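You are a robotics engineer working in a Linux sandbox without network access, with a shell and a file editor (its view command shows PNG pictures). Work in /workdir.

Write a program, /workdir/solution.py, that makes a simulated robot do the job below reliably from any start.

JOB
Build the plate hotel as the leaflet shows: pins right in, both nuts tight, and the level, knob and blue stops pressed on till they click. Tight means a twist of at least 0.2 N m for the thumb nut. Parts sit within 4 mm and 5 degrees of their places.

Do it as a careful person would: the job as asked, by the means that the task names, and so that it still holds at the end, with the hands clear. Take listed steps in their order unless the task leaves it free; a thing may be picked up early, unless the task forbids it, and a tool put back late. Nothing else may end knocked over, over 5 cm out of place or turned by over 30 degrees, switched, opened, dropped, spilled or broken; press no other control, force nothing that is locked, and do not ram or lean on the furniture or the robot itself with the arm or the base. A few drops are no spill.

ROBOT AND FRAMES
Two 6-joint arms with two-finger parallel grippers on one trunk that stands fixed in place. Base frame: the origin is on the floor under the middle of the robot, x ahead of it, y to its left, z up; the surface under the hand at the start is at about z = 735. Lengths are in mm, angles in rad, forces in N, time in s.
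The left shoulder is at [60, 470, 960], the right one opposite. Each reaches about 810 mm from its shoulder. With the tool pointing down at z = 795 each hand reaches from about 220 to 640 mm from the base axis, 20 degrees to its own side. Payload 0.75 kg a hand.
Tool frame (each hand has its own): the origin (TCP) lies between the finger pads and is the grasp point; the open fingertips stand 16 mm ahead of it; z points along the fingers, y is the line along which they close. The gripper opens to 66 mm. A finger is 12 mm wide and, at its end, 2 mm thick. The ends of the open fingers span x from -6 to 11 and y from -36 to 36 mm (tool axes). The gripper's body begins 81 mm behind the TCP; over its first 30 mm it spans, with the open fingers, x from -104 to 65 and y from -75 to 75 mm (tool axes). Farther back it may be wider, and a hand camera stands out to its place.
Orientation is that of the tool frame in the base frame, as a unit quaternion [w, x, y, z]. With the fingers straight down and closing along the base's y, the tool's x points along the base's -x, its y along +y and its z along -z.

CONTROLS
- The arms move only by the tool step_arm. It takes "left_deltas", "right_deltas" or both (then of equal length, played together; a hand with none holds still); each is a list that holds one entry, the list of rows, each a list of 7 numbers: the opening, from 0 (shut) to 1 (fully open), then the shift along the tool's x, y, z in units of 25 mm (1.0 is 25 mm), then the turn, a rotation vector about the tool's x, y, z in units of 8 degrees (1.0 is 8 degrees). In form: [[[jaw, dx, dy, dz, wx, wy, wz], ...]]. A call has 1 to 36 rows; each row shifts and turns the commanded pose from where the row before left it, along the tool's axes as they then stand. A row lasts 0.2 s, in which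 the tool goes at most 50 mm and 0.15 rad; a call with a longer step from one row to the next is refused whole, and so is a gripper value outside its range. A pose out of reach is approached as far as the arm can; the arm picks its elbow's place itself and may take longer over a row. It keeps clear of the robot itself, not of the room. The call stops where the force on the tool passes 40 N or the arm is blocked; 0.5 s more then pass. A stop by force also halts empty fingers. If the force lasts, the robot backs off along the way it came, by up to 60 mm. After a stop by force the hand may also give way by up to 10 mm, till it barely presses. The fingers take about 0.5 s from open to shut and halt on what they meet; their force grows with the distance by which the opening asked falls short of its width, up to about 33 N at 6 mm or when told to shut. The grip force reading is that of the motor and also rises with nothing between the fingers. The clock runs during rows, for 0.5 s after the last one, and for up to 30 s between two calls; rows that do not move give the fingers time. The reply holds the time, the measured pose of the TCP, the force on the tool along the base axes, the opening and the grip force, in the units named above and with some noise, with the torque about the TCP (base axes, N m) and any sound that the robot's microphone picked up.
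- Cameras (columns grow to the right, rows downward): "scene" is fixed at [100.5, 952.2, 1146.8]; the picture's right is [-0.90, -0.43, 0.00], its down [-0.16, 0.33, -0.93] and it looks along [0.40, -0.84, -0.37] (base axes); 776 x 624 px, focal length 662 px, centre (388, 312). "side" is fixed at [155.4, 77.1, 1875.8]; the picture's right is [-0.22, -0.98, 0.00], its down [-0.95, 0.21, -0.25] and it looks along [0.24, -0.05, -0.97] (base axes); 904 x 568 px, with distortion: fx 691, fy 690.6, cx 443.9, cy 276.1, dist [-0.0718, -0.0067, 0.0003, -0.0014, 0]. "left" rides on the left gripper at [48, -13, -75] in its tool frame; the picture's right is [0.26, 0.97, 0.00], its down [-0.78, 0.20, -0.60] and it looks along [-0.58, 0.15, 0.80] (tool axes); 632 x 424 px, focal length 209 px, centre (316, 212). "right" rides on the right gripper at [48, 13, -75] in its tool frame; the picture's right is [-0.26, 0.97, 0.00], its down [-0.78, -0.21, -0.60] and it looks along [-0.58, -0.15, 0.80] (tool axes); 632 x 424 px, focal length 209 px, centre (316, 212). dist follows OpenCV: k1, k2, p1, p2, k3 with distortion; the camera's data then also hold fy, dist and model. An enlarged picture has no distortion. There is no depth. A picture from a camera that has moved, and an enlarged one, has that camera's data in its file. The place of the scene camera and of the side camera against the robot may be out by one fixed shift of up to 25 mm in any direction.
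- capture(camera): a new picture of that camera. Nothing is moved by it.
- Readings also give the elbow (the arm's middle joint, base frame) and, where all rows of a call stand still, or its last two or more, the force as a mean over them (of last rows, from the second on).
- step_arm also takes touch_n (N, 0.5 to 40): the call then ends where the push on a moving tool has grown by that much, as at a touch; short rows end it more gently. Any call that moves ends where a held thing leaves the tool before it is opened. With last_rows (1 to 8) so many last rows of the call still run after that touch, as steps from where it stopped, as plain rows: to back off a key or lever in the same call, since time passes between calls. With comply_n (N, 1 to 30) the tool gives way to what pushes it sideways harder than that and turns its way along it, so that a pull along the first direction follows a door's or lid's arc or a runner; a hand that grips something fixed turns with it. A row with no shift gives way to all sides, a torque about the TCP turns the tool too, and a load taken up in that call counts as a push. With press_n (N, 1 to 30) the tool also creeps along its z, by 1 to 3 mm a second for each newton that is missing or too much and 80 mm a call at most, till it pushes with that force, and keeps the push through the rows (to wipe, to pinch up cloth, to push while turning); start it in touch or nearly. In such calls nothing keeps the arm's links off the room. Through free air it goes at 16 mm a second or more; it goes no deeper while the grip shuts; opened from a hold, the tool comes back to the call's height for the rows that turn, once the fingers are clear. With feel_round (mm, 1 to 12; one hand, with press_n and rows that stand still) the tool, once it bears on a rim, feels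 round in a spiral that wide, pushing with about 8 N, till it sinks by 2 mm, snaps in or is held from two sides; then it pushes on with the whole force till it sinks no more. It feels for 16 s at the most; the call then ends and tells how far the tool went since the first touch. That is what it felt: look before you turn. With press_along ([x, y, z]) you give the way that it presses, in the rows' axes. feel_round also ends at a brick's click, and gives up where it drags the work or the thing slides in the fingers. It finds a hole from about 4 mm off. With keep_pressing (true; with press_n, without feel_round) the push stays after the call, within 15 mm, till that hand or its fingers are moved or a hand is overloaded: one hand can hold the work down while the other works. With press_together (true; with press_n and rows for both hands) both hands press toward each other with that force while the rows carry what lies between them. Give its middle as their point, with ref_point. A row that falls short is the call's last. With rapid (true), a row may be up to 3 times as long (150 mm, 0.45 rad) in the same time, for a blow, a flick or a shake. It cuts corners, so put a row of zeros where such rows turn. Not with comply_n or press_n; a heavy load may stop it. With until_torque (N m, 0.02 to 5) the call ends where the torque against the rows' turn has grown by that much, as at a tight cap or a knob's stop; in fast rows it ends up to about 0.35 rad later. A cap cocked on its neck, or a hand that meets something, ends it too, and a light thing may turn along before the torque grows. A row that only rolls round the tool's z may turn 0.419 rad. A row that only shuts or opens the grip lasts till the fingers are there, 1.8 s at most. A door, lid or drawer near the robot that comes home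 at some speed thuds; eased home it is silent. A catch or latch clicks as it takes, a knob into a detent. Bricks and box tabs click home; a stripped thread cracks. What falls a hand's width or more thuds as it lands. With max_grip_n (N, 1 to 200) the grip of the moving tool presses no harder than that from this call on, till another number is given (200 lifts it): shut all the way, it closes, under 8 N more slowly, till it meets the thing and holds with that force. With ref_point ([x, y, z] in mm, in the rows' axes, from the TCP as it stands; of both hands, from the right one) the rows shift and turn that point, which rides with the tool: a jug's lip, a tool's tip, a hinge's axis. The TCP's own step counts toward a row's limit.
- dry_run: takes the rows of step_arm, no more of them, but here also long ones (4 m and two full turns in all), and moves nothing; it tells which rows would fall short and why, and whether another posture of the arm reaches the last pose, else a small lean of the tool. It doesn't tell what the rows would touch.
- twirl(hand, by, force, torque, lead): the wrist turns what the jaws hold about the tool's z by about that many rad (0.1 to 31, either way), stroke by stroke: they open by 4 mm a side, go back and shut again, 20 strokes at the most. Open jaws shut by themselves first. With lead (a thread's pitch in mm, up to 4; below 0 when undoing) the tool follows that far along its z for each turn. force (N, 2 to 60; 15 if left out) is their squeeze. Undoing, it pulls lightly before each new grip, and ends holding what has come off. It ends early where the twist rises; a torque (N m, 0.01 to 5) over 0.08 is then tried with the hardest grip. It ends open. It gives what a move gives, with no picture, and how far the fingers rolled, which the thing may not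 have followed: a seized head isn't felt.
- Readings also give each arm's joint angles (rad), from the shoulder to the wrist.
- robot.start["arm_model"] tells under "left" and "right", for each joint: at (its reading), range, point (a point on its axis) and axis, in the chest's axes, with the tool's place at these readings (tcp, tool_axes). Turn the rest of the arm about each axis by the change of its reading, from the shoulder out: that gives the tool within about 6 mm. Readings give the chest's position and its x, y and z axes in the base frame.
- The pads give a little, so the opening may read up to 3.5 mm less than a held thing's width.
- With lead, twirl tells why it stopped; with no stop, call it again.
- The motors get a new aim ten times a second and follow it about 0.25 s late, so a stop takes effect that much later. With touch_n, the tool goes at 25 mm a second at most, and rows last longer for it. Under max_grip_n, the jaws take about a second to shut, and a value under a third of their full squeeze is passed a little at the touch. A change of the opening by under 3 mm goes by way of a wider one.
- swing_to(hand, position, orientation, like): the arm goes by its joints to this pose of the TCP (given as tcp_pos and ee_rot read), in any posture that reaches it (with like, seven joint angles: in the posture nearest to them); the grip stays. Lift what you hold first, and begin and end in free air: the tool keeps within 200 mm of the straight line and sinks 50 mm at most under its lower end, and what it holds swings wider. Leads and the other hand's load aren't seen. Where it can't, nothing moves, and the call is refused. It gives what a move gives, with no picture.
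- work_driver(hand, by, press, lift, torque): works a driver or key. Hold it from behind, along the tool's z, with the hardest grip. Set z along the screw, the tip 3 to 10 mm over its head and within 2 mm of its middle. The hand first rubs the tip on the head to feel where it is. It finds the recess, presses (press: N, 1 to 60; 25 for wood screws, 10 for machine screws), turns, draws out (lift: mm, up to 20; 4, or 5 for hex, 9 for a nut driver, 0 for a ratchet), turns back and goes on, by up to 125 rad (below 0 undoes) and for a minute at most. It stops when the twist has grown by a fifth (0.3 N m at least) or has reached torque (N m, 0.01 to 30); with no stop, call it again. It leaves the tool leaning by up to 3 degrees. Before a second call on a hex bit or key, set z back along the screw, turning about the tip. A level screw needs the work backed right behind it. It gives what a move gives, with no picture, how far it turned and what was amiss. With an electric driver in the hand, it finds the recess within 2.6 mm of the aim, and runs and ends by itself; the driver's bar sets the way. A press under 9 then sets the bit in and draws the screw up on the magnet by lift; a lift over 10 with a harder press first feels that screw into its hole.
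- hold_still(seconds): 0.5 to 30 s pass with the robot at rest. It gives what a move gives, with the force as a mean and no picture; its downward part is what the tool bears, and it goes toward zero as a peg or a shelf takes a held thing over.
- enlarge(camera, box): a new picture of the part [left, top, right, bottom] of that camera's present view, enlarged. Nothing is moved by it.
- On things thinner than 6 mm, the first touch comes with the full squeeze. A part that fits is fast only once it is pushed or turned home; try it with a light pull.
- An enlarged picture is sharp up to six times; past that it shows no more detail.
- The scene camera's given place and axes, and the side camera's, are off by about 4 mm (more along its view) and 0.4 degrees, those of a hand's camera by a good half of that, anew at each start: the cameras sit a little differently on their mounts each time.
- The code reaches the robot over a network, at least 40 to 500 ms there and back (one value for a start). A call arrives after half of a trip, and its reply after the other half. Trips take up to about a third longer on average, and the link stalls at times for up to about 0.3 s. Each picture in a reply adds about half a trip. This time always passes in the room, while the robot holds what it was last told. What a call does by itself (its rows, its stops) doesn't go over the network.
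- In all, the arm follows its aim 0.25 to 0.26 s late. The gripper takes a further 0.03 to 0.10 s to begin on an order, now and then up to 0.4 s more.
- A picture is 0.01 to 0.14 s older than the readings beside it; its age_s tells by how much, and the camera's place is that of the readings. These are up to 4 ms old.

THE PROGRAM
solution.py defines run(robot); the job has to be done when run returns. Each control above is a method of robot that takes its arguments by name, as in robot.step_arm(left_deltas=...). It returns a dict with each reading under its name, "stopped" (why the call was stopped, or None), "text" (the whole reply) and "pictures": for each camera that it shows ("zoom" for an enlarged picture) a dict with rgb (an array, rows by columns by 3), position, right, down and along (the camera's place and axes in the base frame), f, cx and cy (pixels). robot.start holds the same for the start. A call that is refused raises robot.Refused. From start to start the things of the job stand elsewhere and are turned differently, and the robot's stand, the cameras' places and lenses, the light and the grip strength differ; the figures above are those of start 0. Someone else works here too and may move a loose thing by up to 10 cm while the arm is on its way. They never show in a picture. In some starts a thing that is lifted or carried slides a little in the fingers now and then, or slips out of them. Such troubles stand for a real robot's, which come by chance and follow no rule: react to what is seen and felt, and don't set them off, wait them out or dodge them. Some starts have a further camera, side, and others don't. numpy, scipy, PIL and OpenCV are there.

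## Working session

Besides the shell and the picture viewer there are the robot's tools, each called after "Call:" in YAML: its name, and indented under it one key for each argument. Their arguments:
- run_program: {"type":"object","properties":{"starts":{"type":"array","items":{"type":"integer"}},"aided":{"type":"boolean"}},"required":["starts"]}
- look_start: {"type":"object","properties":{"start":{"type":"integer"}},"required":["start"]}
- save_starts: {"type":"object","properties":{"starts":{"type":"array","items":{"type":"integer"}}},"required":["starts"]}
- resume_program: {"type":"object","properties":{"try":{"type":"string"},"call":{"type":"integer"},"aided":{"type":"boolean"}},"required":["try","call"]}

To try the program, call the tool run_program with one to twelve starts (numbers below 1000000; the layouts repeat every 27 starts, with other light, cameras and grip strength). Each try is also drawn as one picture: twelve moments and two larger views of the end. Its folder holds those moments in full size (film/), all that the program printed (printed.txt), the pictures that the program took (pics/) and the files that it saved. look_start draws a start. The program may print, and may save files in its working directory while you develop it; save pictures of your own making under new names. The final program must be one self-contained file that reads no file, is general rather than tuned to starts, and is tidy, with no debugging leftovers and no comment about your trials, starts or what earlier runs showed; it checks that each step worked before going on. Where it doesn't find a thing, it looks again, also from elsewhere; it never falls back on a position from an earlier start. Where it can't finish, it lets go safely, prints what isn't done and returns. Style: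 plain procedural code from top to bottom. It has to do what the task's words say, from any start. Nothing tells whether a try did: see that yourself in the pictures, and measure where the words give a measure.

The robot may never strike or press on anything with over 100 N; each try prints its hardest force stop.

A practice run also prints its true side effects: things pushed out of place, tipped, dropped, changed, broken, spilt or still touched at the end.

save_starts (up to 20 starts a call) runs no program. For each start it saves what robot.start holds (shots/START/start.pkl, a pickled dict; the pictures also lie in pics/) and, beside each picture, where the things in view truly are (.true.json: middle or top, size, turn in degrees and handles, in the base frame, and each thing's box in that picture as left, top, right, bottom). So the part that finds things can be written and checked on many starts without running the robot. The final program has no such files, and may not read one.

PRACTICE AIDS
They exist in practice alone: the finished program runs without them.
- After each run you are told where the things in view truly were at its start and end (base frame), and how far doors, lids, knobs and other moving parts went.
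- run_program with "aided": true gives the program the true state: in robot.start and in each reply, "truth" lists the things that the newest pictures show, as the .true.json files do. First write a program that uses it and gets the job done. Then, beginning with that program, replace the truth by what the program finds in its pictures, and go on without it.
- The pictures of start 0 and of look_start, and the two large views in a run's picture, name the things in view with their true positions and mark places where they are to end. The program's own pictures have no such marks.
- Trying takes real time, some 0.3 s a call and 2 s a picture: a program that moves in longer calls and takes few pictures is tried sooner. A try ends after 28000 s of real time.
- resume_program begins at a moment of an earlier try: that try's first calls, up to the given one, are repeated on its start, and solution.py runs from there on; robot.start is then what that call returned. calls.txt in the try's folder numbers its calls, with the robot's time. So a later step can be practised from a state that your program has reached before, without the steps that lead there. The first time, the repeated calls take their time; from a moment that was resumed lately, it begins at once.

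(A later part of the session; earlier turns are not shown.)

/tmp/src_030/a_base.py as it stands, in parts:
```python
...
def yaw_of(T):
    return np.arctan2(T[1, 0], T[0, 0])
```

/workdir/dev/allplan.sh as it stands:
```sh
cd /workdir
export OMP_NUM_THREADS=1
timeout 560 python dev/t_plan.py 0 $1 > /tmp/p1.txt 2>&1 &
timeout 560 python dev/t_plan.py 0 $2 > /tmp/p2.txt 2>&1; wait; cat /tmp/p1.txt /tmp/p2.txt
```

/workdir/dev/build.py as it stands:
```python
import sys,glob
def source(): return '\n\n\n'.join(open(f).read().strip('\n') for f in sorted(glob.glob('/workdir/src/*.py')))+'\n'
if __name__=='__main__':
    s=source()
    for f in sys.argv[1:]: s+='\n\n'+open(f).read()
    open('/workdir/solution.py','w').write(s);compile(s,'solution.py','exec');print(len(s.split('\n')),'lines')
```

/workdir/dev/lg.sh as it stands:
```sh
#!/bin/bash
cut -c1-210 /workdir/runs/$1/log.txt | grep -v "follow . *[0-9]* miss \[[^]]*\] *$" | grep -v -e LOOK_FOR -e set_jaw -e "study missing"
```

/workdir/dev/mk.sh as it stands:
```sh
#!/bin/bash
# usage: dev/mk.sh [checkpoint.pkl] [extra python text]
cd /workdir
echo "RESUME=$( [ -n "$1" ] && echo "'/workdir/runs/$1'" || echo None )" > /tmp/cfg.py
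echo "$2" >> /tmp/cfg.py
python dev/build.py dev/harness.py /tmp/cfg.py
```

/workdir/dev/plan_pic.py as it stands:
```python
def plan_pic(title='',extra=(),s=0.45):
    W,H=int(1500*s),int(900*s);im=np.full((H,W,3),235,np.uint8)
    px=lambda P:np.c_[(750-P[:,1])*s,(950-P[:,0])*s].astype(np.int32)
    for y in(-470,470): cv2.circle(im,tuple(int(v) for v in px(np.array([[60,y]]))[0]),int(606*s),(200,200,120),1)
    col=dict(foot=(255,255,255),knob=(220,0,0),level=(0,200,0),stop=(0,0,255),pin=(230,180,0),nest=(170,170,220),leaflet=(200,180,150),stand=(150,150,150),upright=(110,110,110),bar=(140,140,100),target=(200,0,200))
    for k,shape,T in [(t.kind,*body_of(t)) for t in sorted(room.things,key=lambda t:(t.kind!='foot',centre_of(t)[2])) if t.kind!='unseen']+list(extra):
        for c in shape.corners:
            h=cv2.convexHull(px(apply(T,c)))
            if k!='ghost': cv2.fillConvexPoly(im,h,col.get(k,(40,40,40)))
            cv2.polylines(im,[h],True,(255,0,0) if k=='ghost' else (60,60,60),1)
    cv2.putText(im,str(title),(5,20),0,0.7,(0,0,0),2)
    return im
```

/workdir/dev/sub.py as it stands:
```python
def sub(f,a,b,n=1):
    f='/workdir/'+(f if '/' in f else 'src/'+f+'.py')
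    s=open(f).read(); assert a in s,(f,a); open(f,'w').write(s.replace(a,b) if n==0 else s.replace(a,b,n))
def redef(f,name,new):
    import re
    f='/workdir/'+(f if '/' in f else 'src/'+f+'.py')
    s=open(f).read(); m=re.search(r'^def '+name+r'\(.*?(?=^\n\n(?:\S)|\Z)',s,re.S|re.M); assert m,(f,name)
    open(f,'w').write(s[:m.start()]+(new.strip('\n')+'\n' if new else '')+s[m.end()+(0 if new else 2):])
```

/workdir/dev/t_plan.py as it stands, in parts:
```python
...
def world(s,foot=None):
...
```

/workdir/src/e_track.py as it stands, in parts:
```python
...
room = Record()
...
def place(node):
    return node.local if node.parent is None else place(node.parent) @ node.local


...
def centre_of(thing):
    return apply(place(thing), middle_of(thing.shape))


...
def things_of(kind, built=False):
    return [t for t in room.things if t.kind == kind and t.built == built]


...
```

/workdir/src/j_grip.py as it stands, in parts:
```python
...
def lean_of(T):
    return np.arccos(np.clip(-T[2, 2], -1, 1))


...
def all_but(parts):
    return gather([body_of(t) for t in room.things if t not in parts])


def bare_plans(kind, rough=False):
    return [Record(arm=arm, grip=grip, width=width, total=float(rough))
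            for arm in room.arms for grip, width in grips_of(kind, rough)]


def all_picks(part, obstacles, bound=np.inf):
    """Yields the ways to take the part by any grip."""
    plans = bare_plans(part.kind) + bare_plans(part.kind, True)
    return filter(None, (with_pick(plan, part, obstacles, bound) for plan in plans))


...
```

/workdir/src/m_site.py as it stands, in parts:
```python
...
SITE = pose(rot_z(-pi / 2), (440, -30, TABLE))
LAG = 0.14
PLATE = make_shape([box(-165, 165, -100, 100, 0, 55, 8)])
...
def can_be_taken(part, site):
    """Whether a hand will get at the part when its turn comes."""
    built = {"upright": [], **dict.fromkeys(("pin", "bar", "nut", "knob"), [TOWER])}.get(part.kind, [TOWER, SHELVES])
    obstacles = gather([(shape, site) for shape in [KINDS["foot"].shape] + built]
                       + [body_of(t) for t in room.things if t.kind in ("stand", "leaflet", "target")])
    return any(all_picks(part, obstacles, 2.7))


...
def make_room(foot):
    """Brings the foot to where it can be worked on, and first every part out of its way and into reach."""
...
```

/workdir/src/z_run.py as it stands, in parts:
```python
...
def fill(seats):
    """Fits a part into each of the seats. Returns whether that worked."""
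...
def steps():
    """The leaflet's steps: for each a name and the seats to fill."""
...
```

```bash
cd /workdir; sed -i 's/^LAG = 0.14/LAG = 0.11/' src/m_site.py; export OMP_NUM_THREADS=1; (timeout 500 python dev/t_plan.py 1 28 2>&1 | tail -32) & (timeout 500 python dev/t_plan.py 0 11 15 19 20 0 > /tmp/p2.txt 2>&1); wait; cat /tmp/p2.txt
```

```text
[565. 180. 735.] post w53.2 left | pick lean 30 az -12 cam low c 0.2+0.0 | put lean 30 az 31 cam low c 0.1+0.0 | total 1.3
[481. -40. 749.] upright w50 right | pick lean 23 az 91 cam low c 0.2+0.0 | put lean 68 az 0 cam top c 0.2+0.0 | total 0.5
[481.  80. 749.] upright w50 left | pick lean 23 az -95 cam low c 0.2+0.0 | put lean 68 az 0 cam top c 0.2+0.0 | total 0.5
[ 472. -409.  743.] pin w18.4 right | pick lean 22 az -166 cam low c 0.1+0.0 | put lean 22 az 87 cam low c 0.1+0.0 | total 0.2
[467. -40. 769.] pin w18.4 right | pick lean 38 az -93 cam top c 0.3+0.1 | put lean 38 az 0 cam top c 0.1+1.0 | total 1.7
[412. 394. 743.] pin w18.4 left | pick lean 22 az 164 cam low c 0.1+0.0 | put lean 22 az 83 cam low c 0.1+0.0 | total 0.2
[467.  80. 769.] pin w18.4 left | pick lean 38 az -97 cam top c 0.3+0.1 | put lean 38 az 0 cam top c 0.1+1.0 | total 1.7
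[443. 339. 735.] bar w8 left | pick lean 23 az -173 cam low c 0.1+0.0 | put lean 23 az 81 cam low c 0.0+0.0 | total 1.2
[481.  20. 934.] bar w26 left | pick lean 23 az 171 cam top c 0.1+0.0 | put lean 23 az -90 cam top c 0.3+0.0 | total 2.0
[481. -40. 951.] nut w26 right | pick lean 23 az 27 cam low c 0.1+0.0 | put lean 23 az 45 cam low c 0.0+0.0 | total 0.9
[481.  80. 951.] nut w26 left | pick lean 15 az -66 cam low c 0.3+0.8 | put lean 15 az -45 cam low c 0.0+0.0 | total 1.9
[481.  20. 944.] knob w32 left | pick lean 30 az -120 cam low c 0.2+0.0 | put lean 30 az -45 cam low c 0.0+0.0 | total 0.3
[388.  80. 799.] nest w30 left | pick lean 30 az 93 cam top c 0.3+0.0 | put lean 30 az 0 cam top c 0.1+0.0 | total 0.8
[388. -40. 799.] nest w30 right | pick lean 30 az -136 cam top c 0.2+0.0 | put lean 30 az 0 cam top c 0.1+0.0 | total 0.8
[313.  80. 829.] stop w18 left | pick lean 0 az 0 cam top c 0.0+0.0 | put lean 0 az 0 cam top c 0.0+0.4 | total 0.7
[313. -40. 829.] stop w18 right | pick lean 38 az -0 cam top c 0.4+0.0 | put lean 38 az 120 cam top c 0.1+0.8 | total 1.7
[324. 246. 735.] nest w30 left | pick lean 0 az 0 cam top c 0.0+0.0 | put lean 0 az 0 cam top c 0.0+0.0 | total 0.0
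[388.  80. 869.] nest w30 left | pick lean 23 az -178 cam top c 0.1+0.0 | put lean 23 az 0 cam top c 0.0+0.0 | total 0.6
[ 327. -223.  735.] nest w30 right | pick lean 0 az 0 cam top c 0.0+0.0 | put lean 0 az 0 cam top c 0.0+0.0 | total 0.0
[388. -40. 869.] nest w30 right | pick lean 23 az 160 cam top c 0.1+0.0 | put lean 23 az 0 cam top c 0.0+0.0 | total 0.7
[313.  80. 899.] stop w18 left | pick lean 0 az 0 cam top c 0.0+0.0 | put lean 0 az 0 cam top c 0.0+0.4 | total 0.7
[313. -40. 899.] stop w18 right | pick lean 23 az -15 cam low c 0.2+0.7 | put lean 23 az 60 cam low c 0.0+0.8 | total 2.0
[345. 155. 749.] level w26 left | pick lean 38 az 105 cam top c 0.3+0.0 | put lean 38 az -105 cam top c 0.1+1.0 | total 1.6
[ 345. -118.  793.] target w4 right | pick lean 15 az 13 cam low c 0.0+0.0 | put lean 15 az 90 cam low c 0.0+0.0 | total 0.2
28 [405.  20.] -90 post> | pin> pin> bar> nest> nest> post:FAIL@[565. 180.],121 14s
11 [595. -73.] 1 nest> upri> bar> pin> haul12/157 haul12/241 haul4/241 | pin> pin> bar> nest:5.6 11s
15 [624. -98.] 172 nest> bar> pin> pin> stop> haul12/241 haul12/241 haul5/241 haul5/273 | pin> pin> bar> post> 11s
19 [469.   8.] 172 nest> upri> bar> pin> nut> stop> haul12/241 haul3/241 haul6/273 | pin> pin> nest> nest> 11s
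20 [525. -15.] 92 nest> upri> bar> pin> pin> haul12/241 haul12/241 haul7/241 haul6/273 | pin> bar> 10s
0 [496.  23.] 0 nest> upri> bar> pin> pin> nut> haul12/239 haul10/241 | pin> bar> 14s
```

```bash
cd /workdir; cat > /tmp/dbg.py <<'E'
exec(open('dev/t_plan.py').read().split("if __name__")[0])
world(28);F=things_of('foot')[0]
print([(t.kind,centre_of(t).round()) for t in things_of('post')], np.degrees(yaw_of(place(things_of('post')[0]))))
make_room(F)
for name,seats in steps():
    if name=='post': break
    fill(seats)
p=things_of('post')[0]
print(centre_of(p),[ (t.kind,centre_of(t).round()) for t in room.things if t.parent is None])
for pl in by_cost(all_picks(p,all_but([p]))): print(pl.arm.name,pl.width,round(pl.total,2),np.degrees(lean_of(pl.pick.poses[0])).round())
obst=all_but([p])
for pl in by_cost(with_put(plan, seat, obst) for plan in bare_plans('post') for seat in seats): print('put',pl.arm.name,pl.width,round(pl.total,2))
print(room.bench)
E
OMP_NUM_THREADS=1 python /tmp/dbg.py
```

```text
Traceback (most recent call last):
  File "/tmp/dbg.py", line 1, in <module>
    exec(open('dev/t_plan.py').read().split("if __name__")[0])
    ~~~~^^^^^^^^^^^^^^^^^^^^^^^^^^^^^^^^^^^^^^^^^^^^^^^^^^^^^^
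  File "<string>", line 1
    exec(open('dev/t_find.py').read().split("
                                            ^
SyntaxError: unterminated string literal (detected at line 1)
```

```bash
cd /workdir; cat dev/tp.py; sed -i '1s/.*/exec(open("dev\/tp.py").read())/' /tmp/dbg.py; OMP_NUM_THREADS=1 python /tmp/dbg.py
```

```text
import sys
exec(open('dev/t_plan.py').read().rsplit("if __name__",1)[0])
[('post', array([581.,  73., 764.]))] 78.0
[565.39 180.14 764.  ] [('stand', array([-65.,  -0., 835.])), ('foot', array([405.,  20., 762.])), ('post', array([565., 180., 764.])), ('target', array([ 590., -393.,  768.])), ('leaflet', array([766., 290., 869.])), ('level', array([561., 497., 744.]))]
left 12.8 0.02 8.0
left 12.8 0.02 8.0
left 24 0.02 8.0
left 24 0.02 8.0
left 12.8 0.06 15.0
left 12.8 0.06 15.0
left 12.8 0.06 15.0
left 12.8 0.06 15.0
left 24 0.06 15.0
left 24 0.06 15.0
left 24 0.06 15.0
left 24 0.06 15.0
left 12.8 0.12 22.0
left 12.8 0.12 23.0
left 12.8 0.12 22.0
left 12.8 0.12 23.0
left 24 0.12 22.0
left 24 0.12 23.0
left 24 0.13 8.0
left 24 0.13 8.0
left 24 0.13 22.0
left 24 0.13 23.0
left 12.8 0.2 8.0
left 12.8 0.2 8.0
left 12.8 0.22 30.0
left 12.8 0.22 30.0
left 12.8 0.22 30.0
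left 12.8 0.22 30.0
left 24 0.22 30.0
left 24 0.22 30.0
left 24 0.23 30.0
left 24 0.23 30.0
left 24 0.35 0.0
left 24 0.35 0.0
left 12.8 0.4 38.0
left 12.8 0.4 38.0
left 12.8 0.42 38.0
left 12.8 0.42 38.0
left 12.8 0.43 0.0
left 12.8 0.43 0.0
left 24 0.44 38.0
left 24 0.44 38.0
left 24 0.45 38.0
left 24 0.45 38.0
left 12.8 0.59 45.0
left 12.8 0.59 45.0
left 12.8 0.6 45.0
left 12.8 0.6 45.0
left 24 0.61 45.0
left 24 0.61 45.0
left 24 0.61 45.0
left 24 0.61 45.0
left 12.8 0.69 52.0
left 12.8 0.69 53.0
left 12.8 0.69 52.0
left 12.8 0.69 53.0
left 24 0.69 52.0
left 24 0.69 53.0
left 12.8 0.85 60.0
left 12.8 0.85 60.0
left 24 1.27 60.0
left 24 1.27 60.0
left 12.8 1.29 68.0
left 12.8 1.29 68.0
left 53.2 1.45 0.0
left 53.2 1.45 0.0
left 53.2 1.69 8.0
left 53.2 1.69 8.0
left 24 1.76 52.0
left 24 1.76 53.0
put right 12.8 0.29
put right 12.8 0.29
put right 12.8 0.31
put right 12.8 0.31
put right 24 0.33
put right 24 0.33
put right 12.8 0.34
put right 12.8 0.34
put right 24 0.35
put right 24 0.35
put right 12.8 0.37
put right 12.8 0.37
put right 12.8 0.54
put right 12.8 0.54
put right 24 0.54
put right 24 0.54
put right 24 0.79
put right 24 0.79
put right 24 0.86
put right 24 0.86
put right 12.8 1.1
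put right 12.8 1.1
put right 24 1.21
put right 24 1.21
put right 24 1.22
put right 24 1.22
put right 12.8 1.49
put right 12.8 1.49
put right 12.8 2.1
put right 12.8 2.1
put right 24 2.34
put right 24 2.34
put right 12.8 2.82
put right 12.8 2.82
put right 12.8 3.07
put right 12.8 3.07
put right 24 3.43
put right 24 3.43
put right 12.8 3.71
put right 12.8 3.71
(array([ 178.74, -557.94]), array([839.7 , 592.17]))
```

```bash
cd /workdir; grep -h "post" runs/0{2,3}*/log.txt | grep -iE "plan|w53|w24|w12" | head -20; cat dev/harness.py
```

```text
[868 1483]  PLAN post@[ 478. -542.] right -> [ 392. -172.  748.] | pick lean 30 az 114 cam low c 0.2+0.0 | put lean 30 az 89 cam low c 0.1+0.0 | total 0.5 0.2s
[865 1367]  PLAN post@[ 322. -544.] right -> [ 397. -167.  748.] | pick lean 30 az -150 cam low c 0.3+0.0 | put lean 30 az 89 cam low c 0.1+0.0 | total 0.6 0.3s
[938 1372]  PLAN post@[ 407. -423.] right -> [ 404. -169.  748.] | pick lean 38 az -23 cam low c 0.6+0.0 | put lean 37 az 90 cam low c 0.1+0.0 | total 0.9 0.5s
[1035 1431]  PLAN post@[ 379. -540.] right -> [ 342. -219.  747.] | pick lean 30 az 103 cam low c 0.2+0.0 | put lean 30 az 88 cam low c 0.1+0.0 | total 0.5 0.4s
# ================= development harness
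import pickle as _pk, time as _time, os as _os, re as _re, sys as _sys
np.set_printoptions(precision=2,suppress=True,linewidth=250)
class _Bot:
    def __init__(s,r,n=0): s.r=r;s.n=n;s.start=r.start;s.Refused=r.Refused;s.t=0;s.last=None
    def __getattr__(s,k):
        f=getattr(s.r,k)
        def g(**kw):
            o=f(**kw);s.n+=1;s.t=o.get('clock',s.t)
            if k not in('capture','enlarge'):
                s.last=o
                extra=[l for l in o['text'].split('\n') if l.strip() and not _re.match(r'(clock|left_|right_|chest|(left|right) joints allow)',l)]
                if o.get('stopped') or extra: LOG('   reply',[e.replace('; the commanded pose is now the measured one','')[:90] for e in extra] or o.get('stopped'))
            return o
        return g
_logf=None;_depth=[0];_ims=[]
def LOG(*a):
    global _logf
    if _logf is None: _logf=open('log.txt','a')
    print(f'[{room.robot.n} {room.robot.t:.0f}]',' '*_depth[0],*a,file=_logf,flush=True)
def CK(tag=''):
    d={k:v for k,v in vars(room).items() if k!='robot'}
    _pk.dump(d,open(f'ck_{room.robot.n}.pkl','wb'));LOG('CHECKPOINT',room.robot.n,tag)
def _wrap(name,pre=None,post=None):
    f=globals().get(name)
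    if f is None: return
    def g(*a,**k):
        c=pre(*a,**k) if pre else None
        _depth[0]+=1
        try: r=f(*a,**k)
        finally: _depth[0]-=1
        if post: post(r,c,*a,**k)
        return r
    globals()[name]=g
def _draw(arm,p,things):
    im=(255*(p.rgb/255.)**0.75).astype(np.uint8).copy();c=place(arm.camera)
    for t in things:
        T=inv(c)@place(t);S=edges_in_view([p],[(t.shape,np.eye(4))],T,blockers_for(arm,t,c),7)
        if len(S):
            w=edge_equations([p],S,T,1)[2]
            for u,ww in zip(project(p,apply(T,S[:,:3])),w): cv2.circle(im,(int(u[0]*8),int(u[1]*8)),7,(0,255,0) if ww>0.4 else (255,0,0),-1,cv2.LINE_AA,3)
    return im
_seen={}
def _post_fu(r,c,arm,pictures,thing,*a,**k):
    Z=inv(c)@relative(thing,arm.camera)[0];m=middle_of(thing.shape)
    f=_lastfits[-3:]
    LOG('see',thing.kind,r,'moved',(place(thing)[:3,:3]@(apply(Z,m)-m)).round(1),round(np.degrees(norm(turn_vector(Z))),1),'n',f[0].count,' '.join(f'{x.match:.2f}/{x.score:.0f}/{x.surprise:.0f}' for x in f));_lastfits.clear()
    n=room.robot.n
    if _seen.get('n')!=n: _seen.update(n=n,things=[])
    _seen['things'].append(thing)
    if thing.kind in DUMP:
        _os.makedirs('obs',exist_ok=True);p=pictures[-1]
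        _pk.dump((cv2.imencode('.png',p.rgb)[1],p.f,p.centre,relative(thing,arm.camera)[0],[(next((k for k in KINDS if KINDS[k].shape is s),-1 if s is FINGERS[-1] else 1 if s is FINGERS[1] else None),T,m) for s,T,m in blockers_for(arm,thing,place(arm.camera))],r),open(f'obs/{thing.kind}_{n:04d}.pkl','wb'))
    if OVERLAYS:
        _os.makedirs('ov',exist_ok=True)
        cv2.imwrite(f'ov/{n:04d}.jpg',np.hstack([_draw(arm,p,_seen['things']) for p in pictures])[...,::-1],[1,88])
_lastfits=[]
def _showplan(plan):
    f=lambda o:f"lean {np.degrees(lean_of(o.poses[0])):.0f} az {np.degrees(np.arctan2(o.poses[0][1,2],o.poses[0][0,2])):.0f} cam {'low' if o.poses[0][2,0]<0 else 'top'} c {o.cost:.1f}+{o.total-o.cost:.1f}"
    return f"{plan.part.kind}@{centre_of(plan.part)[:2].round()} {plan.arm.name} -> {seat_pose(plan.seat)[:3,3].round()} | pick {f(plan.pick)} | put {f(plan.put)} | total {plan.total:.1f}"
_cur={}
def _off():
    p=_cur.get('plan')
    return (f'off {offset_of(p).round(1)} rot {np.degrees(turn_vector(inv(seat_pose(p.seat)@p.put.symmetry)@place(p.part)@p.pick.symmetry)).round(1)} w {p.arm.width:.1f} F {np.array(room.robot.last[p.arm.name+"_force"]).round()} Mz {room.robot.last[p.arm.name+"_moment"][2]}' if p and p.part.parent is p.arm.tool and norm(offset_of(p))<100 else '')
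def _post_follow(r,c,arm,path):
    a,b=true_pose(arm,path[-1]),place(arm.tool)
    LOG('follow',arm.name[0],'' if r else 'STOPPED',len(path),'miss',(b[:3,3]-a[:3,3]).round(1),_off())
    _pk.dump((arm.name,c,path,arm.q,arm.strain,room.robot.last[arm.name+'_force'],room.robot.last[arm.name+'_moment'],room.robot.t,[t.kind for t in load_of(arm)]),open('moves.pkl','ab'))
def instrument():
    _wrap('fit_thing',None,lambda r,c,*a,**k:_lastfits.append(r))
    _wrap('follow_up',lambda arm,p,t,*a,**k:relative(t,arm.camera)[0],_post_fu)
    _wrap('plan_next',lambda *a:(CK(a[0][0].kind),_time.process_time())[1],lambda r,c,*a:(LOG('PLAN',r and _showplan(r),f'{_time.process_time()-c:.1f}s'),_cur.update(plan=r)))
    _wrap('move_part',lambda p:(p.seat.parent is None and 'put_aside' in [_sys._getframe(k).f_code.co_name for k in(2,3)] and (CK('aside'),LOG('PLAN ASIDE',_showplan(p))),_cur.update(plan=p)))
    _wrap('haul',lambda f,h:(CK('haul'),LOG('HAUL from',place(f)[:2,3].round(),np.degrees(yaw_of(place(f))).round(),[(x.point[:2].round(),len(x.path)-2,np.degrees(lean_of(x.grip)).round()) for x in h])),lambda r,c,f,h:LOG('HAULED to',place(f)[:2,3].round(),np.degrees(yaw_of(place(f))).round()))
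    _wrap('play',None,lambda r,c,m,**k:len(m)>1 and LOG('play',r,[(np.array(room.robot.last[a.name+'_force']).round(),(place(a.tool)[:3,3]-true_pose(a,a.goal)[:3,3]).round(),a.width) for a,_ in m]))
    _wrap('plan_stroke',lambda n:CK('screw'),lambda r,c,n:LOG('STROKE',r.arm.name,len(r.turns),np.degrees(lean_of(r.grip))))
    _wrap('press_in_again',lambda p:(CK('again'),_cur.update(plan=p.plan)))
    _wrap('follow',lambda arm,p:(arm.q,arm.aim-arm.q),_post_follow)
    for n in ('bear_on','press','relax','set_jaw'): _wrap(n,None,lambda r,c,arm,*a,n=n,**k:_sys._getframe(2).f_code.co_name in('follow','relax') or LOG(n,r,f'w {arm.width:.1f}',_off()))
    for n in ('take','grasp','carry','insert','push_home','look_for','look_again','survey','screw_down','height_of_nut','give_up','press_in_again','is_done','release'): _wrap(n,None,lambda r,c,*a,n=n,**k:LOG(n.upper(),r))
    for n in ('travel','glide'): _wrap(n,None,lambda r,c,*a,n=n,**k:r or LOG(n,'FAILED'))
    _wrap('study',None,lambda r,c,*a:LOG('study missing',[t.kind for t in room.missing]))
_s0=steps;UPTO=99
def steps():
    for k,s in enumerate(_s0()):
        if k>=UPTO: return
        yield s
_run0=run
def run(robot):
    import traceback
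    instrument();bot=_Bot(robot)
    try:
        if RESUME:
            vars(room).update(_pk.load(open(RESUME,'rb')));bot.n=int(_re.findall(r'ck_(\d+)',RESUME)[0]);room.robot=bot
            for a in room.arms:
                if not hasattr(a,'goal'):
                    sg,bd=sag_and_band(a.q);a.strain=np.clip((a.lead-np.array([0, -15.5, -7, 0, 0, 0]) / 1e3)/a.band,-1,1);a.goal=a.q;a.aim=a.q+sg+bd*a.strain
            for t in room.things+room.missing:
                t.shape=TARGET_IN_HOLDER if t.kind=='target' and len(t.shape.corners)>1 else KINDS[t.kind].shape
            q0=[a.q for a in room.arms];take_reply(robot.start)
            for a,q in zip(room.arms,q0):
                if np.abs(a.q-q).max()>0.012: LOG('RESUME DIFFERS',a.name,a.q-q);stand_easy(a)
            EXPERIMENT()
        else:
            room.robot=bot;_run0(bot)
    except SystemExit: pass
    except Exception: print(traceback.format_exc()[-900:])
    CK('end');print('calls',bot.n,'t',round(bot.t),'built',sum(t.built for t in room.things))
EXPERIMENT=lambda:build()
DUMP=();RESUME=None;OVERLAYS=True
```

```bash
cd /workdir; python - <<'E'
exec(open('/workdir/dev/sub.py').read())
sub('m_site','''    """Whether a hand will get at the part when its turn comes."""''','''    """Whether a hand that reaches the part's seat will get at the part when its turn comes."""
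    hands = {"post": ["right"], "level": ["left"]}.get(part.kind, ["left", "right"])''')
sub('m_site','''    return any(all_picks(part, obstacles, 2.7))''','''    return any(plan.arm.name in hands for plan in all_picks(part, obstacles, 2.7))''')
E
bash dev/allplan.sh "28 0 2 3 4 5 6 7 8 9 10 11 12 13" "14 15 16 17 18 19 20 21 22 23 24 25 26"
```

```text
28 [405.  20.] -90 post> | bar> nest> post> pin> pin> bar> nest> post> 31s
0 [496.  23.] 0 nest> upri> bar> pin> pin> nut> haul12/239 haul10/241 | pin> bar> 14s
2 [405. -80.] -90 nut> | pin> pin> bar> nut> nest> nest> nest> 11s
3 [455. -30.] -90 | pin> pin> bar> 7s
4 [455. -30.] -90 | pin> pin> post> 7s
5 [455. -30.] -90 | pin> pin> 6s
6 [405.  20.] -90 | pin> nest> pin> bar> nest> 9s
7 [455. -30.] -90 | pin> pin> nest> 6s
8 [455. -30.] -90 | pin> pin> nest> post> 7s
9 [455. -30.] -90 | pin> pin> nest> 7s
10 [455. -30.] -90 nut> nut> | pin> pin> bar> post> 9s
11 [595. -73.] 1 nest> upri> bar> pin> haul12/157 haul12/241 haul4/241 | pin> pin> bar> nest:5.6 11s
12 [455. -30.] -90 | pin> pin> 6s
13 [455. -30.] -90 nut> | pin> pin> nest> 7s
14 [455. -80.] -90 nut> | pin> pin> nest> nest> 9s
15 [624. -98.] 172 nest> bar> pin> pin> stop> haul12/241 haul12/241 haul5/241 haul5/273 | pin> pin> bar> post> 12s
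16 [405. -80.] -90 | pin> pin> bar> nest> nest> nest> 9s
17 [455. -30.] -90 | pin> pin> bar> 7s
18 [405.  20.] -90 | pin> pin> bar> nest> nest> post> 10s
19 [469.   8.] 172 nest> upri> bar> pin> nut> stop> haul12/241 haul3/241 haul6/273 | pin> pin> nest> nest> 11s
20 [525. -15.] 92 nest> upri> bar> pin> pin> haul12/241 haul12/241 haul7/241 haul6/273 | pin> bar> 10s
21 [405.  20.] -90 | pin> pin> stop> nest> nest> nest> nest> 11s
22 [455. -30.] -90 | pin> pin> bar> nest> 7s
23 [455. -30.] -90 | pin> pin> 6s
24 [405.  20.] -90 | pin> pin> bar> nest> 9s
25 [455. -30.] -90 | pin> pin> nest> nest> 7s
26 [405.  20.] -90 | pin> pin> bar> nest> nest> 9s
```

```bash
cd /workdir; bash dev/mk.sh "" ""; python -c "import ast;ast.parse(open('solution.py').read())"; du -sh runs; df -h . | tail -1
```

```text
2311 lines
3.5G	runs
/dev/vda        252G  5.3G   76G   7% /
```

Call:
run_program:
  starts: [22,26,28,27,38,42,36,48]

```text
start 22: the program ran to its end; ended at 2194 s after 1245 calls; force stops 0; side effects: none; picture: runs/031_start22/film.png
truly, at the start (base frame, mm): hotel foot middle [455.0, -30.0, 762.0], turned -90.0 degrees; slotted upright middle [504.0, 260.0, 747.0], turned 1.0 degrees; locking pin middle [283.0, 110.0, 743.0], turned -97.0 degrees; plate nest middle [330.0, 219.0, 755.0], turned -87.0 degrees; plate nest middle [344.0, 414.0, 755.0], turned -64.0 degrees; slotted upright middle [482.0, -326.0, 747.0], turned 175.0 degrees; locking pin middle [301.0, -133.0, 743.0], turned -88.0 degrees; plate nest middle [327.0, -268.0, 755.0], turned -94.0 degrees; plate nest middle [325.0, -433.0, 755.0], turned -100.0 degrees; tie bar middle [276.0, -22.0, 746.0], turned 66.0 degrees; target post middle [473.0, -543.0, 764.0],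 turned -98.0 degrees; camera target middle [634.0, -354.0, 771.0], turned -28.0 degrees; thumb nut middle [627.0, 69.0, 744.0], turned 171.0 degrees; plate stop middle [594.0, 214.0, 744.0], turned -152.0 degrees; plate stop middle [621.0, 343.0, 744.0], turned -33.0 degrees; thumb nut middle [576.0, -267.0, 744.0], turned 23.0 degrees
truly, at the end (base frame, mm): hotel foot middle [455.0, -30.0, 762.0], turned -90.0 degrees; slotted upright middle [524.0, 29.0, 853.0], turned -90.0 degrees; locking pin middle [515.0, 29.0, 768.0], turned -88.0 degrees; plate nest middle [435.0, 30.0, 886.0], turned -90.0 degrees; plate nest middle [437.0, 29.0, 816.0], turned -90.0 degrees; slotted upright middle [524.0, -90.0, 853.0], turned -90.0 degrees; locking pin middle [515.0, -90.0, 768.0], turned -90.0 degrees; plate nest middle [399.0, -108.0, 762.0], turned -91.0 degrees; plate nest middle [437.0, -90.0, 816.0], turned -90.0 degrees; tie bar middle [526.0, -30.0, 945.0], turned -89.0 degrees; target post middle [473.0, -543.0, 764.0], turned -98.0 degrees; camera target middle [634.0, -354.0, 771.0], turned -28.0 degrees; thumb nut middle [527.0, 29.0, 953.0], turned 77.0 degrees; plate stop middle [594.0, 214.0, 744.0], turned -152.0 degrees; plate stop middle [362.0, 29.0, 833.0], turned 118.0 degrees; thumb nut middle [527.0, -90.0, 953.0], turned 19.0 degrees
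Not done: upper nests and the steps after it.
calls 1245 t 2194 built 13

start 26: the program ran to its end; ended at 2188 s after 1560 calls; force stops 3, the hardest at 42 N; side effects: none; picture: runs/031_start26/film.png
truly, at the start (base frame, mm): hotel foot middle [405.0, 20.0, 762.0], turned -90.0 degrees; slotted upright middle [432.0, 352.0, 747.0], turned -5.0 degrees; locking pin middle [258.0, 156.0, 743.0], turned -85.0 degrees; plate nest middle [289.0, 268.0, 755.0], turned -94.0 degrees; plate nest middle [296.0, 433.0, 755.0], turned 158.0 degrees; slotted upright middle [443.0, -284.0, 747.0], turned 179.0 degrees; locking pin middle [236.0, -138.0, 743.0], turned -91.0 degrees; plate nest middle [294.0, -223.0, 755.0], turned -89.0 degrees; plate nest middle [314.0, -417.0, 755.0], turned 151.0 degrees; tie bar middle [240.0, 29.0, 746.0], turned -80.0 degrees; target post middle [649.0, -222.0, 764.0], turned -104.0 degrees; camera target middle [519.0, -337.0, 771.0], turned -15.0 degrees; thumb nut middle [545.0, 262.0, 744.0], turned 75.0 degrees; plate stop middle [555.0, 186.0, 744.0], turned -5.0 degrees; plate stop middle [517.0, 322.0, 744.0], turned -92.0 degrees; thumb nut middle [578.0, -96.0, 744.0], turned -138.0 degrees
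truly, at the end (base frame, mm): hotel foot middle [405.0, 20.0, 762.0], turned -90.0 degrees; slotted upright middle [474.0, 80.0, 853.0], turned -90.0 degrees; locking pin middle [464.0, 79.0, 768.0], turned -89.0 degrees; plate nest middle [386.0, 80.0, 886.0], turned -90.0 degrees; plate nest middle [387.0, 80.0, 816.0], turned -90.0 degrees; slotted upright middle [474.0, -40.0, 853.0], turned -90.0 degrees; locking pin middle [464.0, -40.0, 768.0], turned -89.0 degrees; plate nest middle [386.0, -39.0, 886.0], turned -90.0 degrees; plate nest middle [387.0, -40.0, 816.0], turned -90.0 degrees; tie bar middle [477.0, 20.0, 945.0], turned 90.0 degrees; target post middle [346.0, -117.0, 778.0], turned -90.0 degrees; camera target middle [519.0, -337.0, 771.0], turned -15.0 degrees; thumb nut middle [477.0, 80.0, 953.0], turned 3.0 degrees; plate stop middle [311.0, 80.0, 903.0], turned 176.0 degrees; plate stop middle [312.0, 80.0, 833.0], turned 74.0 degrees; thumb nut middle [477.0, -40.0, 953.0], turned 151.0 degrees
Not done: level and the steps after it.
calls 1560 t 2188 built 17

start 28: the program ran to its end; ended at 1956 s after 1070 calls; force stops 0; side effects: none; picture: runs/031_start28/film.png
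truly, at the start (base frame, mm): hotel foot middle [405.0, 20.0, 762.0], turned -90.0 degrees; slotted upright middle [442.0, 319.0, 747.0], turned -5.0 degrees; locking pin middle [226.0, 148.0, 743.0], turned -106.0 degrees; plate nest middle [287.0, 248.0, 755.0], turned -90.0 degrees; plate nest middle [313.0, 506.0, 755.0], turned 3.0 degrees; slotted upright middle [449.0, -278.0, 747.0], turned -179.0 degrees; locking pin middle [229.0, -118.0, 743.0], turned -76.0 degrees; plate nest middle [280.0, -272.0, 755.0], turned -75.0 degrees; plate nest middle [313.0, -473.0, 755.0], turned 134.0 degrees; tie bar middle [202.0, 11.0, 746.0], turned -83.0 degrees; target post middle [581.0, 73.0, 764.0], turned 78.0 degrees; camera target middle [590.0, -393.0, 771.0], turned 13.0 degrees; thumb nut middle [584.0, 134.0, 744.0], turned 9.0 degrees; plate stop middle [586.0, 336.0, 744.0], turned -46.0 degrees; plate stop middle [505.0, 379.0, 744.0], turned -52.0 degrees; thumb nut middle [572.0, -139.0, 744.0], turned 177.0 degrees
truly, at the end (base frame, mm): hotel foot middle [408.0, 18.0, 762.0], turned -89.0 degrees; slotted upright middle [476.0, 79.0, 853.0], turned -89.0 degrees; locking pin middle [466.0, 79.0, 768.0], turned -88.0 degrees; plate nest middle [387.0, 77.0, 886.0], turned -89.0 degrees; plate nest middle [388.0, 78.0, 816.0], turned -89.0 degrees; slotted upright middle [478.0, -40.0, 853.0], turned -89.0 degrees; locking pin middle [469.0, -41.0, 768.0], turned -87.0 degrees; plate nest middle [390.0, -41.0, 886.0], turned -89.0 degrees; plate nest middle [391.0, -41.0, 816.0], turned -89.0 degrees; tie bar middle [479.0, 19.0, 945.0], turned -89.0 degrees; target post middle [205.0, 11.0, 757.0], turned -179.0 degrees; camera target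 middle [590.0, -393.0, 771.0], turned 13.0 degrees; thumb nut middle [479.0, 79.0, 953.0], turned 44.0 degrees; plate stop middle [313.0, 77.0, 833.0], turned -40.0 degrees; plate stop middle [312.0, 76.0, 903.0], turned -82.0 degrees; thumb nut middle [482.0, -40.0, 953.0], turned 143.0 degrees
Not done: post and the steps after it.
calls 1070 t 1956 built 16

start 27: the program ran to its end; ended at 1980 s after 1160 calls; force stops 0; side effects: none; picture: runs/031_start27/film.png
truly, at the start (base frame, mm): hotel foot middle [496.0, 23.0, 762.0], turned 0.0 degrees; slotted upright middle [485.0, 379.0, 747.0], turned 0.0 degrees; locking pin middle [395.0, 165.0, 743.0], turned -81.0 degrees; plate nest middle [350.0, 304.0, 755.0], turned 76.0 degrees; plate nest middle [342.0, 467.0, 755.0], turned -63.0 degrees; slotted upright middle [488.0, -219.0, 747.0], turned -177.0 degrees; locking pin middle [255.0, -59.0, 743.0], turned -90.0 degrees; plate nest middle [319.0, -156.0, 755.0], turned -83.0 degrees; plate nest middle [365.0, -389.0, 755.0], turned -15.0 degrees; tie bar middle [266.0, 68.0, 746.0], turned -113.0 degrees; target post middle [609.0, -380.0, 764.0], turned -157.0 degrees; camera target middle [675.0, -259.0, 771.0], turned -3.0 degrees; thumb nut middle [627.0, 176.0, 744.0], turned 24.0 degrees; plate stop middle [621.0, 338.0, 744.0], turned -179.0 degrees; plate stop middle [645.0, 428.0, 744.0], turned -71.0 degrees; thumb nut middle [588.0, -141.0, 744.0], turned 70.0 degrees
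truly, at the end (base frame, mm): hotel foot middle [449.0, -27.0, 762.0], turned -90.0 degrees; slotted upright middle [517.0, 33.0, 853.0], turned -90.0 degrees; locking pin middle [508.0, 33.0, 768.0], turned -91.0 degrees; plate nest middle [430.0, 32.0, 816.0], turned -90.0 degrees; plate nest middle [429.0, 33.0, 886.0], turned -90.0 degrees; slotted upright middle [518.0, -86.0, 853.0], turned -90.0 degrees; locking pin middle [508.0, -86.0, 768.0], turned -91.0 degrees; plate nest middle [429.0, -86.0, 886.0], turned -90.0 degrees; plate nest middle [430.0, -86.0, 816.0], turned -90.0 degrees; tie bar middle [520.0, -26.0, 945.0], turned -89.0 degrees; target post middle [389.0, -165.0, 778.0], turned -90.0 degrees; camera target middle [389.0, -165.0, 823.0], turned 90.0 degrees; thumb nut middle [520.0, 33.0, 953.0], turned -32.0 degrees; plate stop middle [355.0, 32.0, 833.0], turned 33.0 degrees; plate stop middle [354.0, 33.0, 903.0], turned 179.0 degrees; thumb nut middle [521.0, -86.0, 953.0], turned -68.0 degrees
calls 1160 t 1980 built 19

start 38: the program ran to its end; ended at 2282 s after 1392 calls; force stops 1, the hardest at 40 N; side effects: none; picture: runs/031_start38/film.png
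truly, at the start (base frame, mm): hotel foot middle [595.0, -73.0, 762.0], turned 1.0 degrees; slotted upright middle [471.0, 286.0, 747.0], turned -2.0 degrees; locking pin middle [356.0, 186.0, 743.0], turned -122.0 degrees; plate nest middle [438.0, 95.0, 755.0], turned -90.0 degrees; plate nest middle [334.0, 337.0, 755.0], turned -26.0 degrees; slotted upright middle [493.0, -332.0, 747.0], turned -174.0 degrees; locking pin middle [261.0, -181.0, 743.0], turned -88.0 degrees; plate nest middle [331.0, -280.0, 755.0], turned -93.0 degrees; plate nest middle [314.0, -455.0, 755.0], turned -2.0 degrees; tie bar middle [289.0, -56.0, 746.0], turned 52.0 degrees; target post middle [541.0, -499.0, 764.0], turned 96.0 degrees; camera target middle [450.0, -517.0, 771.0], turned 10.0 degrees; thumb nut middle [616.0, 124.0, 744.0], turned 24.0 degrees; plate stop middle [560.0, 192.0, 744.0], turned 42.0 degrees; plate stop middle [605.0, 183.0, 744.0], turned 179.0 degrees; thumb nut middle [608.0, -252.0, 744.0], turned -131.0 degrees
truly, at the end (base frame, mm): hotel foot middle [435.0, -31.0, 762.0], turned -88.0 degrees; slotted upright middle [502.0, 31.0, 853.0], turned -88.0 degrees; locking pin middle [492.0, 31.0, 768.0], turned -86.0 degrees; plate nest middle [413.0, 27.0, 886.0], turned -88.0 degrees; plate nest middle [414.0, 27.0, 816.0], turned -88.0 degrees; slotted upright middle [507.0, -88.0, 853.0], turned -88.0 degrees; locking pin middle [497.0, -88.0, 768.0], turned -89.0 degrees; plate nest middle [418.0, -92.0, 886.0], turned -88.0 degrees; plate nest middle [419.0, -92.0, 816.0], turned -88.0 degrees; tie bar middle [506.0, -28.0, 945.0], turned -87.0 degrees; target post middle [381.0, -171.0, 778.0], turned 92.0 degrees; camera target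 middle [381.0, -172.0, 823.0], turned 92.0 degrees; thumb nut middle [505.0, 31.0, 953.0], turned 39.0 degrees; plate stop middle [340.0, 24.0, 833.0], turned -81.0 degrees; plate stop middle [338.0, 24.0, 903.0], turned 140.0 degrees; thumb nut middle [509.0, -88.0, 953.0], turned -168.0 degrees
calls 1392 t 2282 built 19

start 42: the program ran to its end; ended at 1423 s after 943 calls; force stops 1, the hardest at 40 N; side effects: none; picture: runs/031_start42/film.png
truly, at the start (base frame, mm): hotel foot middle [624.0, -98.0, 762.0], turned 172.0 degrees; slotted upright middle [470.0, 298.0, 747.0], turned -1.0 degrees; locking pin middle [404.0, 108.0, 743.0], turned -81.0 degrees; plate nest middle [323.0, 198.0, 755.0], turned -93.0 degrees; plate nest middle [335.0, 442.0, 755.0], turned -28.0 degrees; slotted upright middle [506.0, -342.0, 747.0], turned -175.0 degrees; locking pin middle [282.0, -183.0, 743.0], turned -129.0 degrees; plate nest middle [318.0, -300.0, 755.0], turned -90.0 degrees; plate nest middle [366.0, -469.0, 755.0], turned -153.0 degrees; tie bar middle [378.0, -25.0, 746.0], turned -94.0 degrees; target post middle [715.0, -455.0, 764.0], turned -68.0 degrees; camera target middle [497.0, -495.0, 771.0], turned 2.0 degrees; thumb nut middle [563.0, 187.0, 744.0], turned 81.0 degrees; plate stop middle [546.0, 92.0, 744.0], turned -157.0 degrees; plate stop middle [615.0, 301.0, 744.0], turned -24.0 degrees; thumb nut middle [610.0, -251.0, 744.0], turned -112.0 degrees
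truly, at the end (base frame, mm): hotel foot middle [439.0, -26.0, 762.0], turned -94.0 degrees; slotted upright middle [512.0, 29.0, 853.0], turned -94.0 degrees; locking pin middle [502.0, 29.0, 768.0], turned -92.0 degrees; plate nest middle [292.0, 241.0, 755.0], turned -13.0 degrees; plate nest middle [335.0, 442.0, 755.0], turned -28.0 degrees; slotted upright middle [504.0, -90.0, 853.0], turned -94.0 degrees; locking pin middle [494.0, -91.0, 768.0], turned -92.0 degrees; plate nest middle [318.0, -300.0, 755.0], turned -90.0 degrees; plate nest middle [366.0, -469.0, 755.0], turned -153.0 degrees; tie bar middle [511.0, -31.0, 945.0], turned -93.0 degrees; target post middle [715.0, -455.0, 764.0], turned -68.0 degrees; camera target middle [497.0, -495.0, 771.0], turned 2.0 degrees; thumb nut middle [515.0, 28.0, 953.0], turned 74.0 degrees; plate stop middle [639.0, 172.0, 744.0], turned -114.0 degrees; plate stop middle [615.0, 301.0, 744.0], turned -24.0 degrees; thumb nut middle [507.0, -90.0, 953.0], turned -121.0 degrees
Not done: knob and the steps after it.
calls 943 t 1423 built 7

start 36: the program ran to its end; ended at 1460 s after 1040 calls; force stops 0; side effects: none; picture: runs/031_start36/film.png
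truly, at the start (base frame, mm): hotel foot middle [455.0, -30.0, 762.0], turned -90.0 degrees; slotted upright middle [521.0, 261.0, 747.0], turned 5.0 degrees; locking pin middle [297.0, 138.0, 743.0], turned -90.0 degrees; plate nest middle [363.0, 236.0, 755.0], turned -89.0 degrees; plate nest middle [341.0, 389.0, 755.0], turned 121.0 degrees; slotted upright middle [469.0, -322.0, 747.0], turned -179.0 degrees; locking pin middle [299.0, -148.0, 743.0], turned -90.0 degrees; plate nest middle [336.0, -275.0, 755.0], turned -85.0 degrees; plate nest middle [312.0, -423.0, 755.0], turned -90.0 degrees; tie bar middle [265.0, -12.0, 746.0], turned -76.0 degrees; target post middle [401.0, -557.0, 764.0], turned 175.0 degrees; camera target middle [464.0, -468.0, 771.0], turned -1.0 degrees; thumb nut middle [603.0, 122.0, 744.0], turned 31.0 degrees; plate stop middle [586.0, 243.0, 744.0], turned -77.0 degrees; plate stop middle [613.0, 171.0, 744.0], turned 99.0 degrees; thumb nut middle [581.0, -282.0, 744.0], turned 179.0 degrees
truly, at the end (base frame, mm): hotel foot middle [455.0, -30.0, 762.0], turned -90.0 degrees; slotted upright middle [524.0, 29.0, 853.0], turned -90.0 degrees; locking pin middle [514.0, 30.0, 768.0], turned -91.0 degrees; plate nest middle [435.0, 29.0, 886.0], turned -90.0 degrees; plate nest middle [437.0, 29.0, 816.0], turned -90.0 degrees; slotted upright middle [524.0, -90.0, 853.0], turned -90.0 degrees; locking pin middle [514.0, -90.0, 768.0], turned -90.0 degrees; plate nest middle [437.0, -90.0, 816.0], turned -90.0 degrees; plate nest middle [435.0, -90.0, 886.0], turned -90.0 degrees; tie bar middle [526.0, -30.0, 945.0], turned -90.0 degrees; target post middle [395.0, -168.0, 778.0], turned 90.0 degrees; camera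 target middle [396.0, -167.0, 823.0], turned 90.0 degrees; thumb nut middle [527.0, 29.0, 953.0], turned 53.0 degrees; plate stop middle [362.0, 29.0, 833.0], turned 148.0 degrees; plate stop middle [360.0, 29.0, 903.0], turned 44.0 degrees; thumb nut middle [527.0, -90.0, 953.0], turned 40.0 degrees
calls 1040 t 1460 built 19

start 48: the program ran to its end; ended at 535 s after 380 calls; force stops 0; side effects: none; picture: runs/031_start48/film.png
truly, at the start (base frame, mm): hotel foot middle [405.0, 20.0, 762.0], turned -90.0 degrees; slotted upright middle [435.0, 329.0, 747.0], turned 0.0 degrees; locking pin middle [212.0, 165.0, 743.0], turned -85.0 degrees; plate nest middle [296.0, 266.0, 755.0], turned -96.0 degrees; plate nest middle [301.0, 433.0, 755.0], turned -96.0 degrees; slotted upright middle [446.0, -274.0, 747.0], turned 178.0 degrees; locking pin middle [246.0, -75.0, 743.0], turned -87.0 degrees; plate nest middle [281.0, -223.0, 755.0], turned -84.0 degrees; plate nest middle [306.0, -355.0, 755.0], turned -86.0 degrees; tie bar middle [242.0, 38.0, 746.0], turned 71.0 degrees; target post middle [438.0, -465.0, 764.0], turned -75.0 degrees; camera target middle [590.0, -375.0, 771.0], turned -2.0 degrees; thumb nut middle [563.0, 85.0, 744.0], turned 106.0 degrees; plate stop middle [540.0, 193.0, 744.0], turned -147.0 degrees; plate stop middle [594.0, 280.0, 744.0], turned -81.0 degrees; thumb nut middle [652.0, -118.0, 744.0], turned -145.0 degrees
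truly, at the end (base frame, mm): hotel foot middle [405.0, 20.0, 762.0], turned -90.0 degrees; slotted upright middle [475.0, 80.0, 853.0], turned -90.0 degrees; locking pin middle [465.0, 81.0, 768.0], turned -91.0 degrees; plate nest middle [296.0, 266.0, 755.0], turned -96.0 degrees; plate nest middle [301.0, 433.0, 755.0], turned -96.0 degrees; slotted upright middle [475.0, -40.0, 853.0], turned -90.0 degrees; locking pin middle [463.0, -40.0, 768.0], turned -91.0 degrees; plate nest middle [281.0, -223.0, 755.0], turned -84.0 degrees; plate nest middle [306.0, -355.0, 755.0], turned -86.0 degrees; tie bar middle [326.0, -61.0, 760.0], turned 73.0 degrees; target post middle [438.0, -465.0, 764.0], turned -75.0 degrees; camera target middle [590.0, -375.0, 771.0], turned -2.0 degrees; thumb nut middle [563.0, 85.0, 744.0], turned 106.0 degrees; plate stop middle [540.0, 193.0, 744.0], turned -147.0 degrees; plate stop middle [594.0, 280.0, 744.0], turned -81.0 degrees; thumb nut middle [652.0, -118.0, 744.0], turned -145.0 degrees
Not done: tie bar and the steps after it.
calls 380 t 535 built 4
```

```bash
cd /workdir; cat dev/ev.sh dev/sh.sh; bash dev/ev.sh 031_start48 | tail -40
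```

```text
#!/bin/bash
# events of a run; plans are shown only before trouble
/workdir/dev/lg.sh $1 | awk -F'[[ ]' -v a=${2:-0} -v b=${3:-99999} '$2>=a && $2<=b' | grep -E "PLAN|STROKE|reply|LOOK_AGAIN|GIVE_UP|FAILED|(TAKE|CARRY|INSERT|PUSH_HOME) False|end$" | grep -v -E "heard: (a )?snap'\]|twist|torque" | sed -E 's/ \| pick.*total/ t/; s/ +/ /g; s/\[ /[/g; s/\.( |\])/\1/g; s/ [0-9.]+s$//; s/^\[([0-9]+) [0-9]+\]/\1/' | cut -c1-110 | awk '/PLAN|STROKE/{if(p!="")n=n" "k; p=$0; k=$1":"substr($3,1,4); next} {if(n!="")print "  ok"n; n=""; if(p!="")print p; p=""; print "     "$0} END{print "  ok"n; if(p!="")print p}'
#!/bin/bash
/workdir/dev/lg.sh $1 | awk -F'[[ ]' -v a=$2 -v b=$3 '$2>=a && $2<=b' | sed -E 's/ +/ /g; s/\[ /[/g; s/^\[([0-9]+) [0-9]+\]/\1/; s/ Mz .*//; s/follow [lr] [0-9]+ miss \[[^]]*\]/f/; s/ moved / /; s/\.( |\])/\1/g' | cut -c1-140 | grep -v -E "^[0-9]+ (f *|IS_DONE.*|CHECKPOINT.*|RELEASE.*)$"
  ok 44:upri 75:upri 107:pin@ 130:pin@ 183:pin@ 206:pin@
237 PLAN bar@[241 40] left -> [478 23 935] t 2.7
     252 LOOK_AGAIN True
     252 TAKE False
252 PLAN bar@[258 -37] left -> [478 23 935] t 2.8
     263 reply ['heard: thud', 'stopped in row 11 (left hand): the held thing left the tool']
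     263 travel FAILED
     263 CARRY False
     274 LOOK_AGAIN False
     283 LOOK_AGAIN False
     283 GIVE_UP False
     380 CHECKPOINT 380 end
  ok
```

```bash
cd /workdir; bash dev/ev.sh 031_start22 | tail -50
```

```text
  ok 32:ASID 54:upri
85 PLAN upright@[473 -332] right -> [525 -96 749] t 0.5
     100 LOOK_AGAIN True
     100 TAKE False
100 PLAN upright@[438 -336] right -> [525 -96 749] t 1.8
     109 reply ['stopped in row 7 (right hand): the held thing left the tool']
     109 glide FAILED
     112 CARRY False
     123 LOOK_AGAIN True
     123 GIVE_UP True
  ok 123:upri 152:pin@ 173:pin@ 205:pin@ 227:pin@ 257:bar@ 279:bar@ 309:nut@ 339:righ 429:nut@ 460:left 584:knob 647:nest
677 PLAN nest@[319 -271] right -> [430 -93 799] t 1.4
     687 reply ['heard: thud']
     687 CARRY False
     698 LOOK_AGAIN False
     707 LOOK_AGAIN False
     707 GIVE_UP False
  ok 802:nest 918:nest 960:stop 991:stop
1118 PLAN nest@[329 217] left -> [432 25 867] t 0.9
     1245 CHECKPOINT 1245 end
  ok
```

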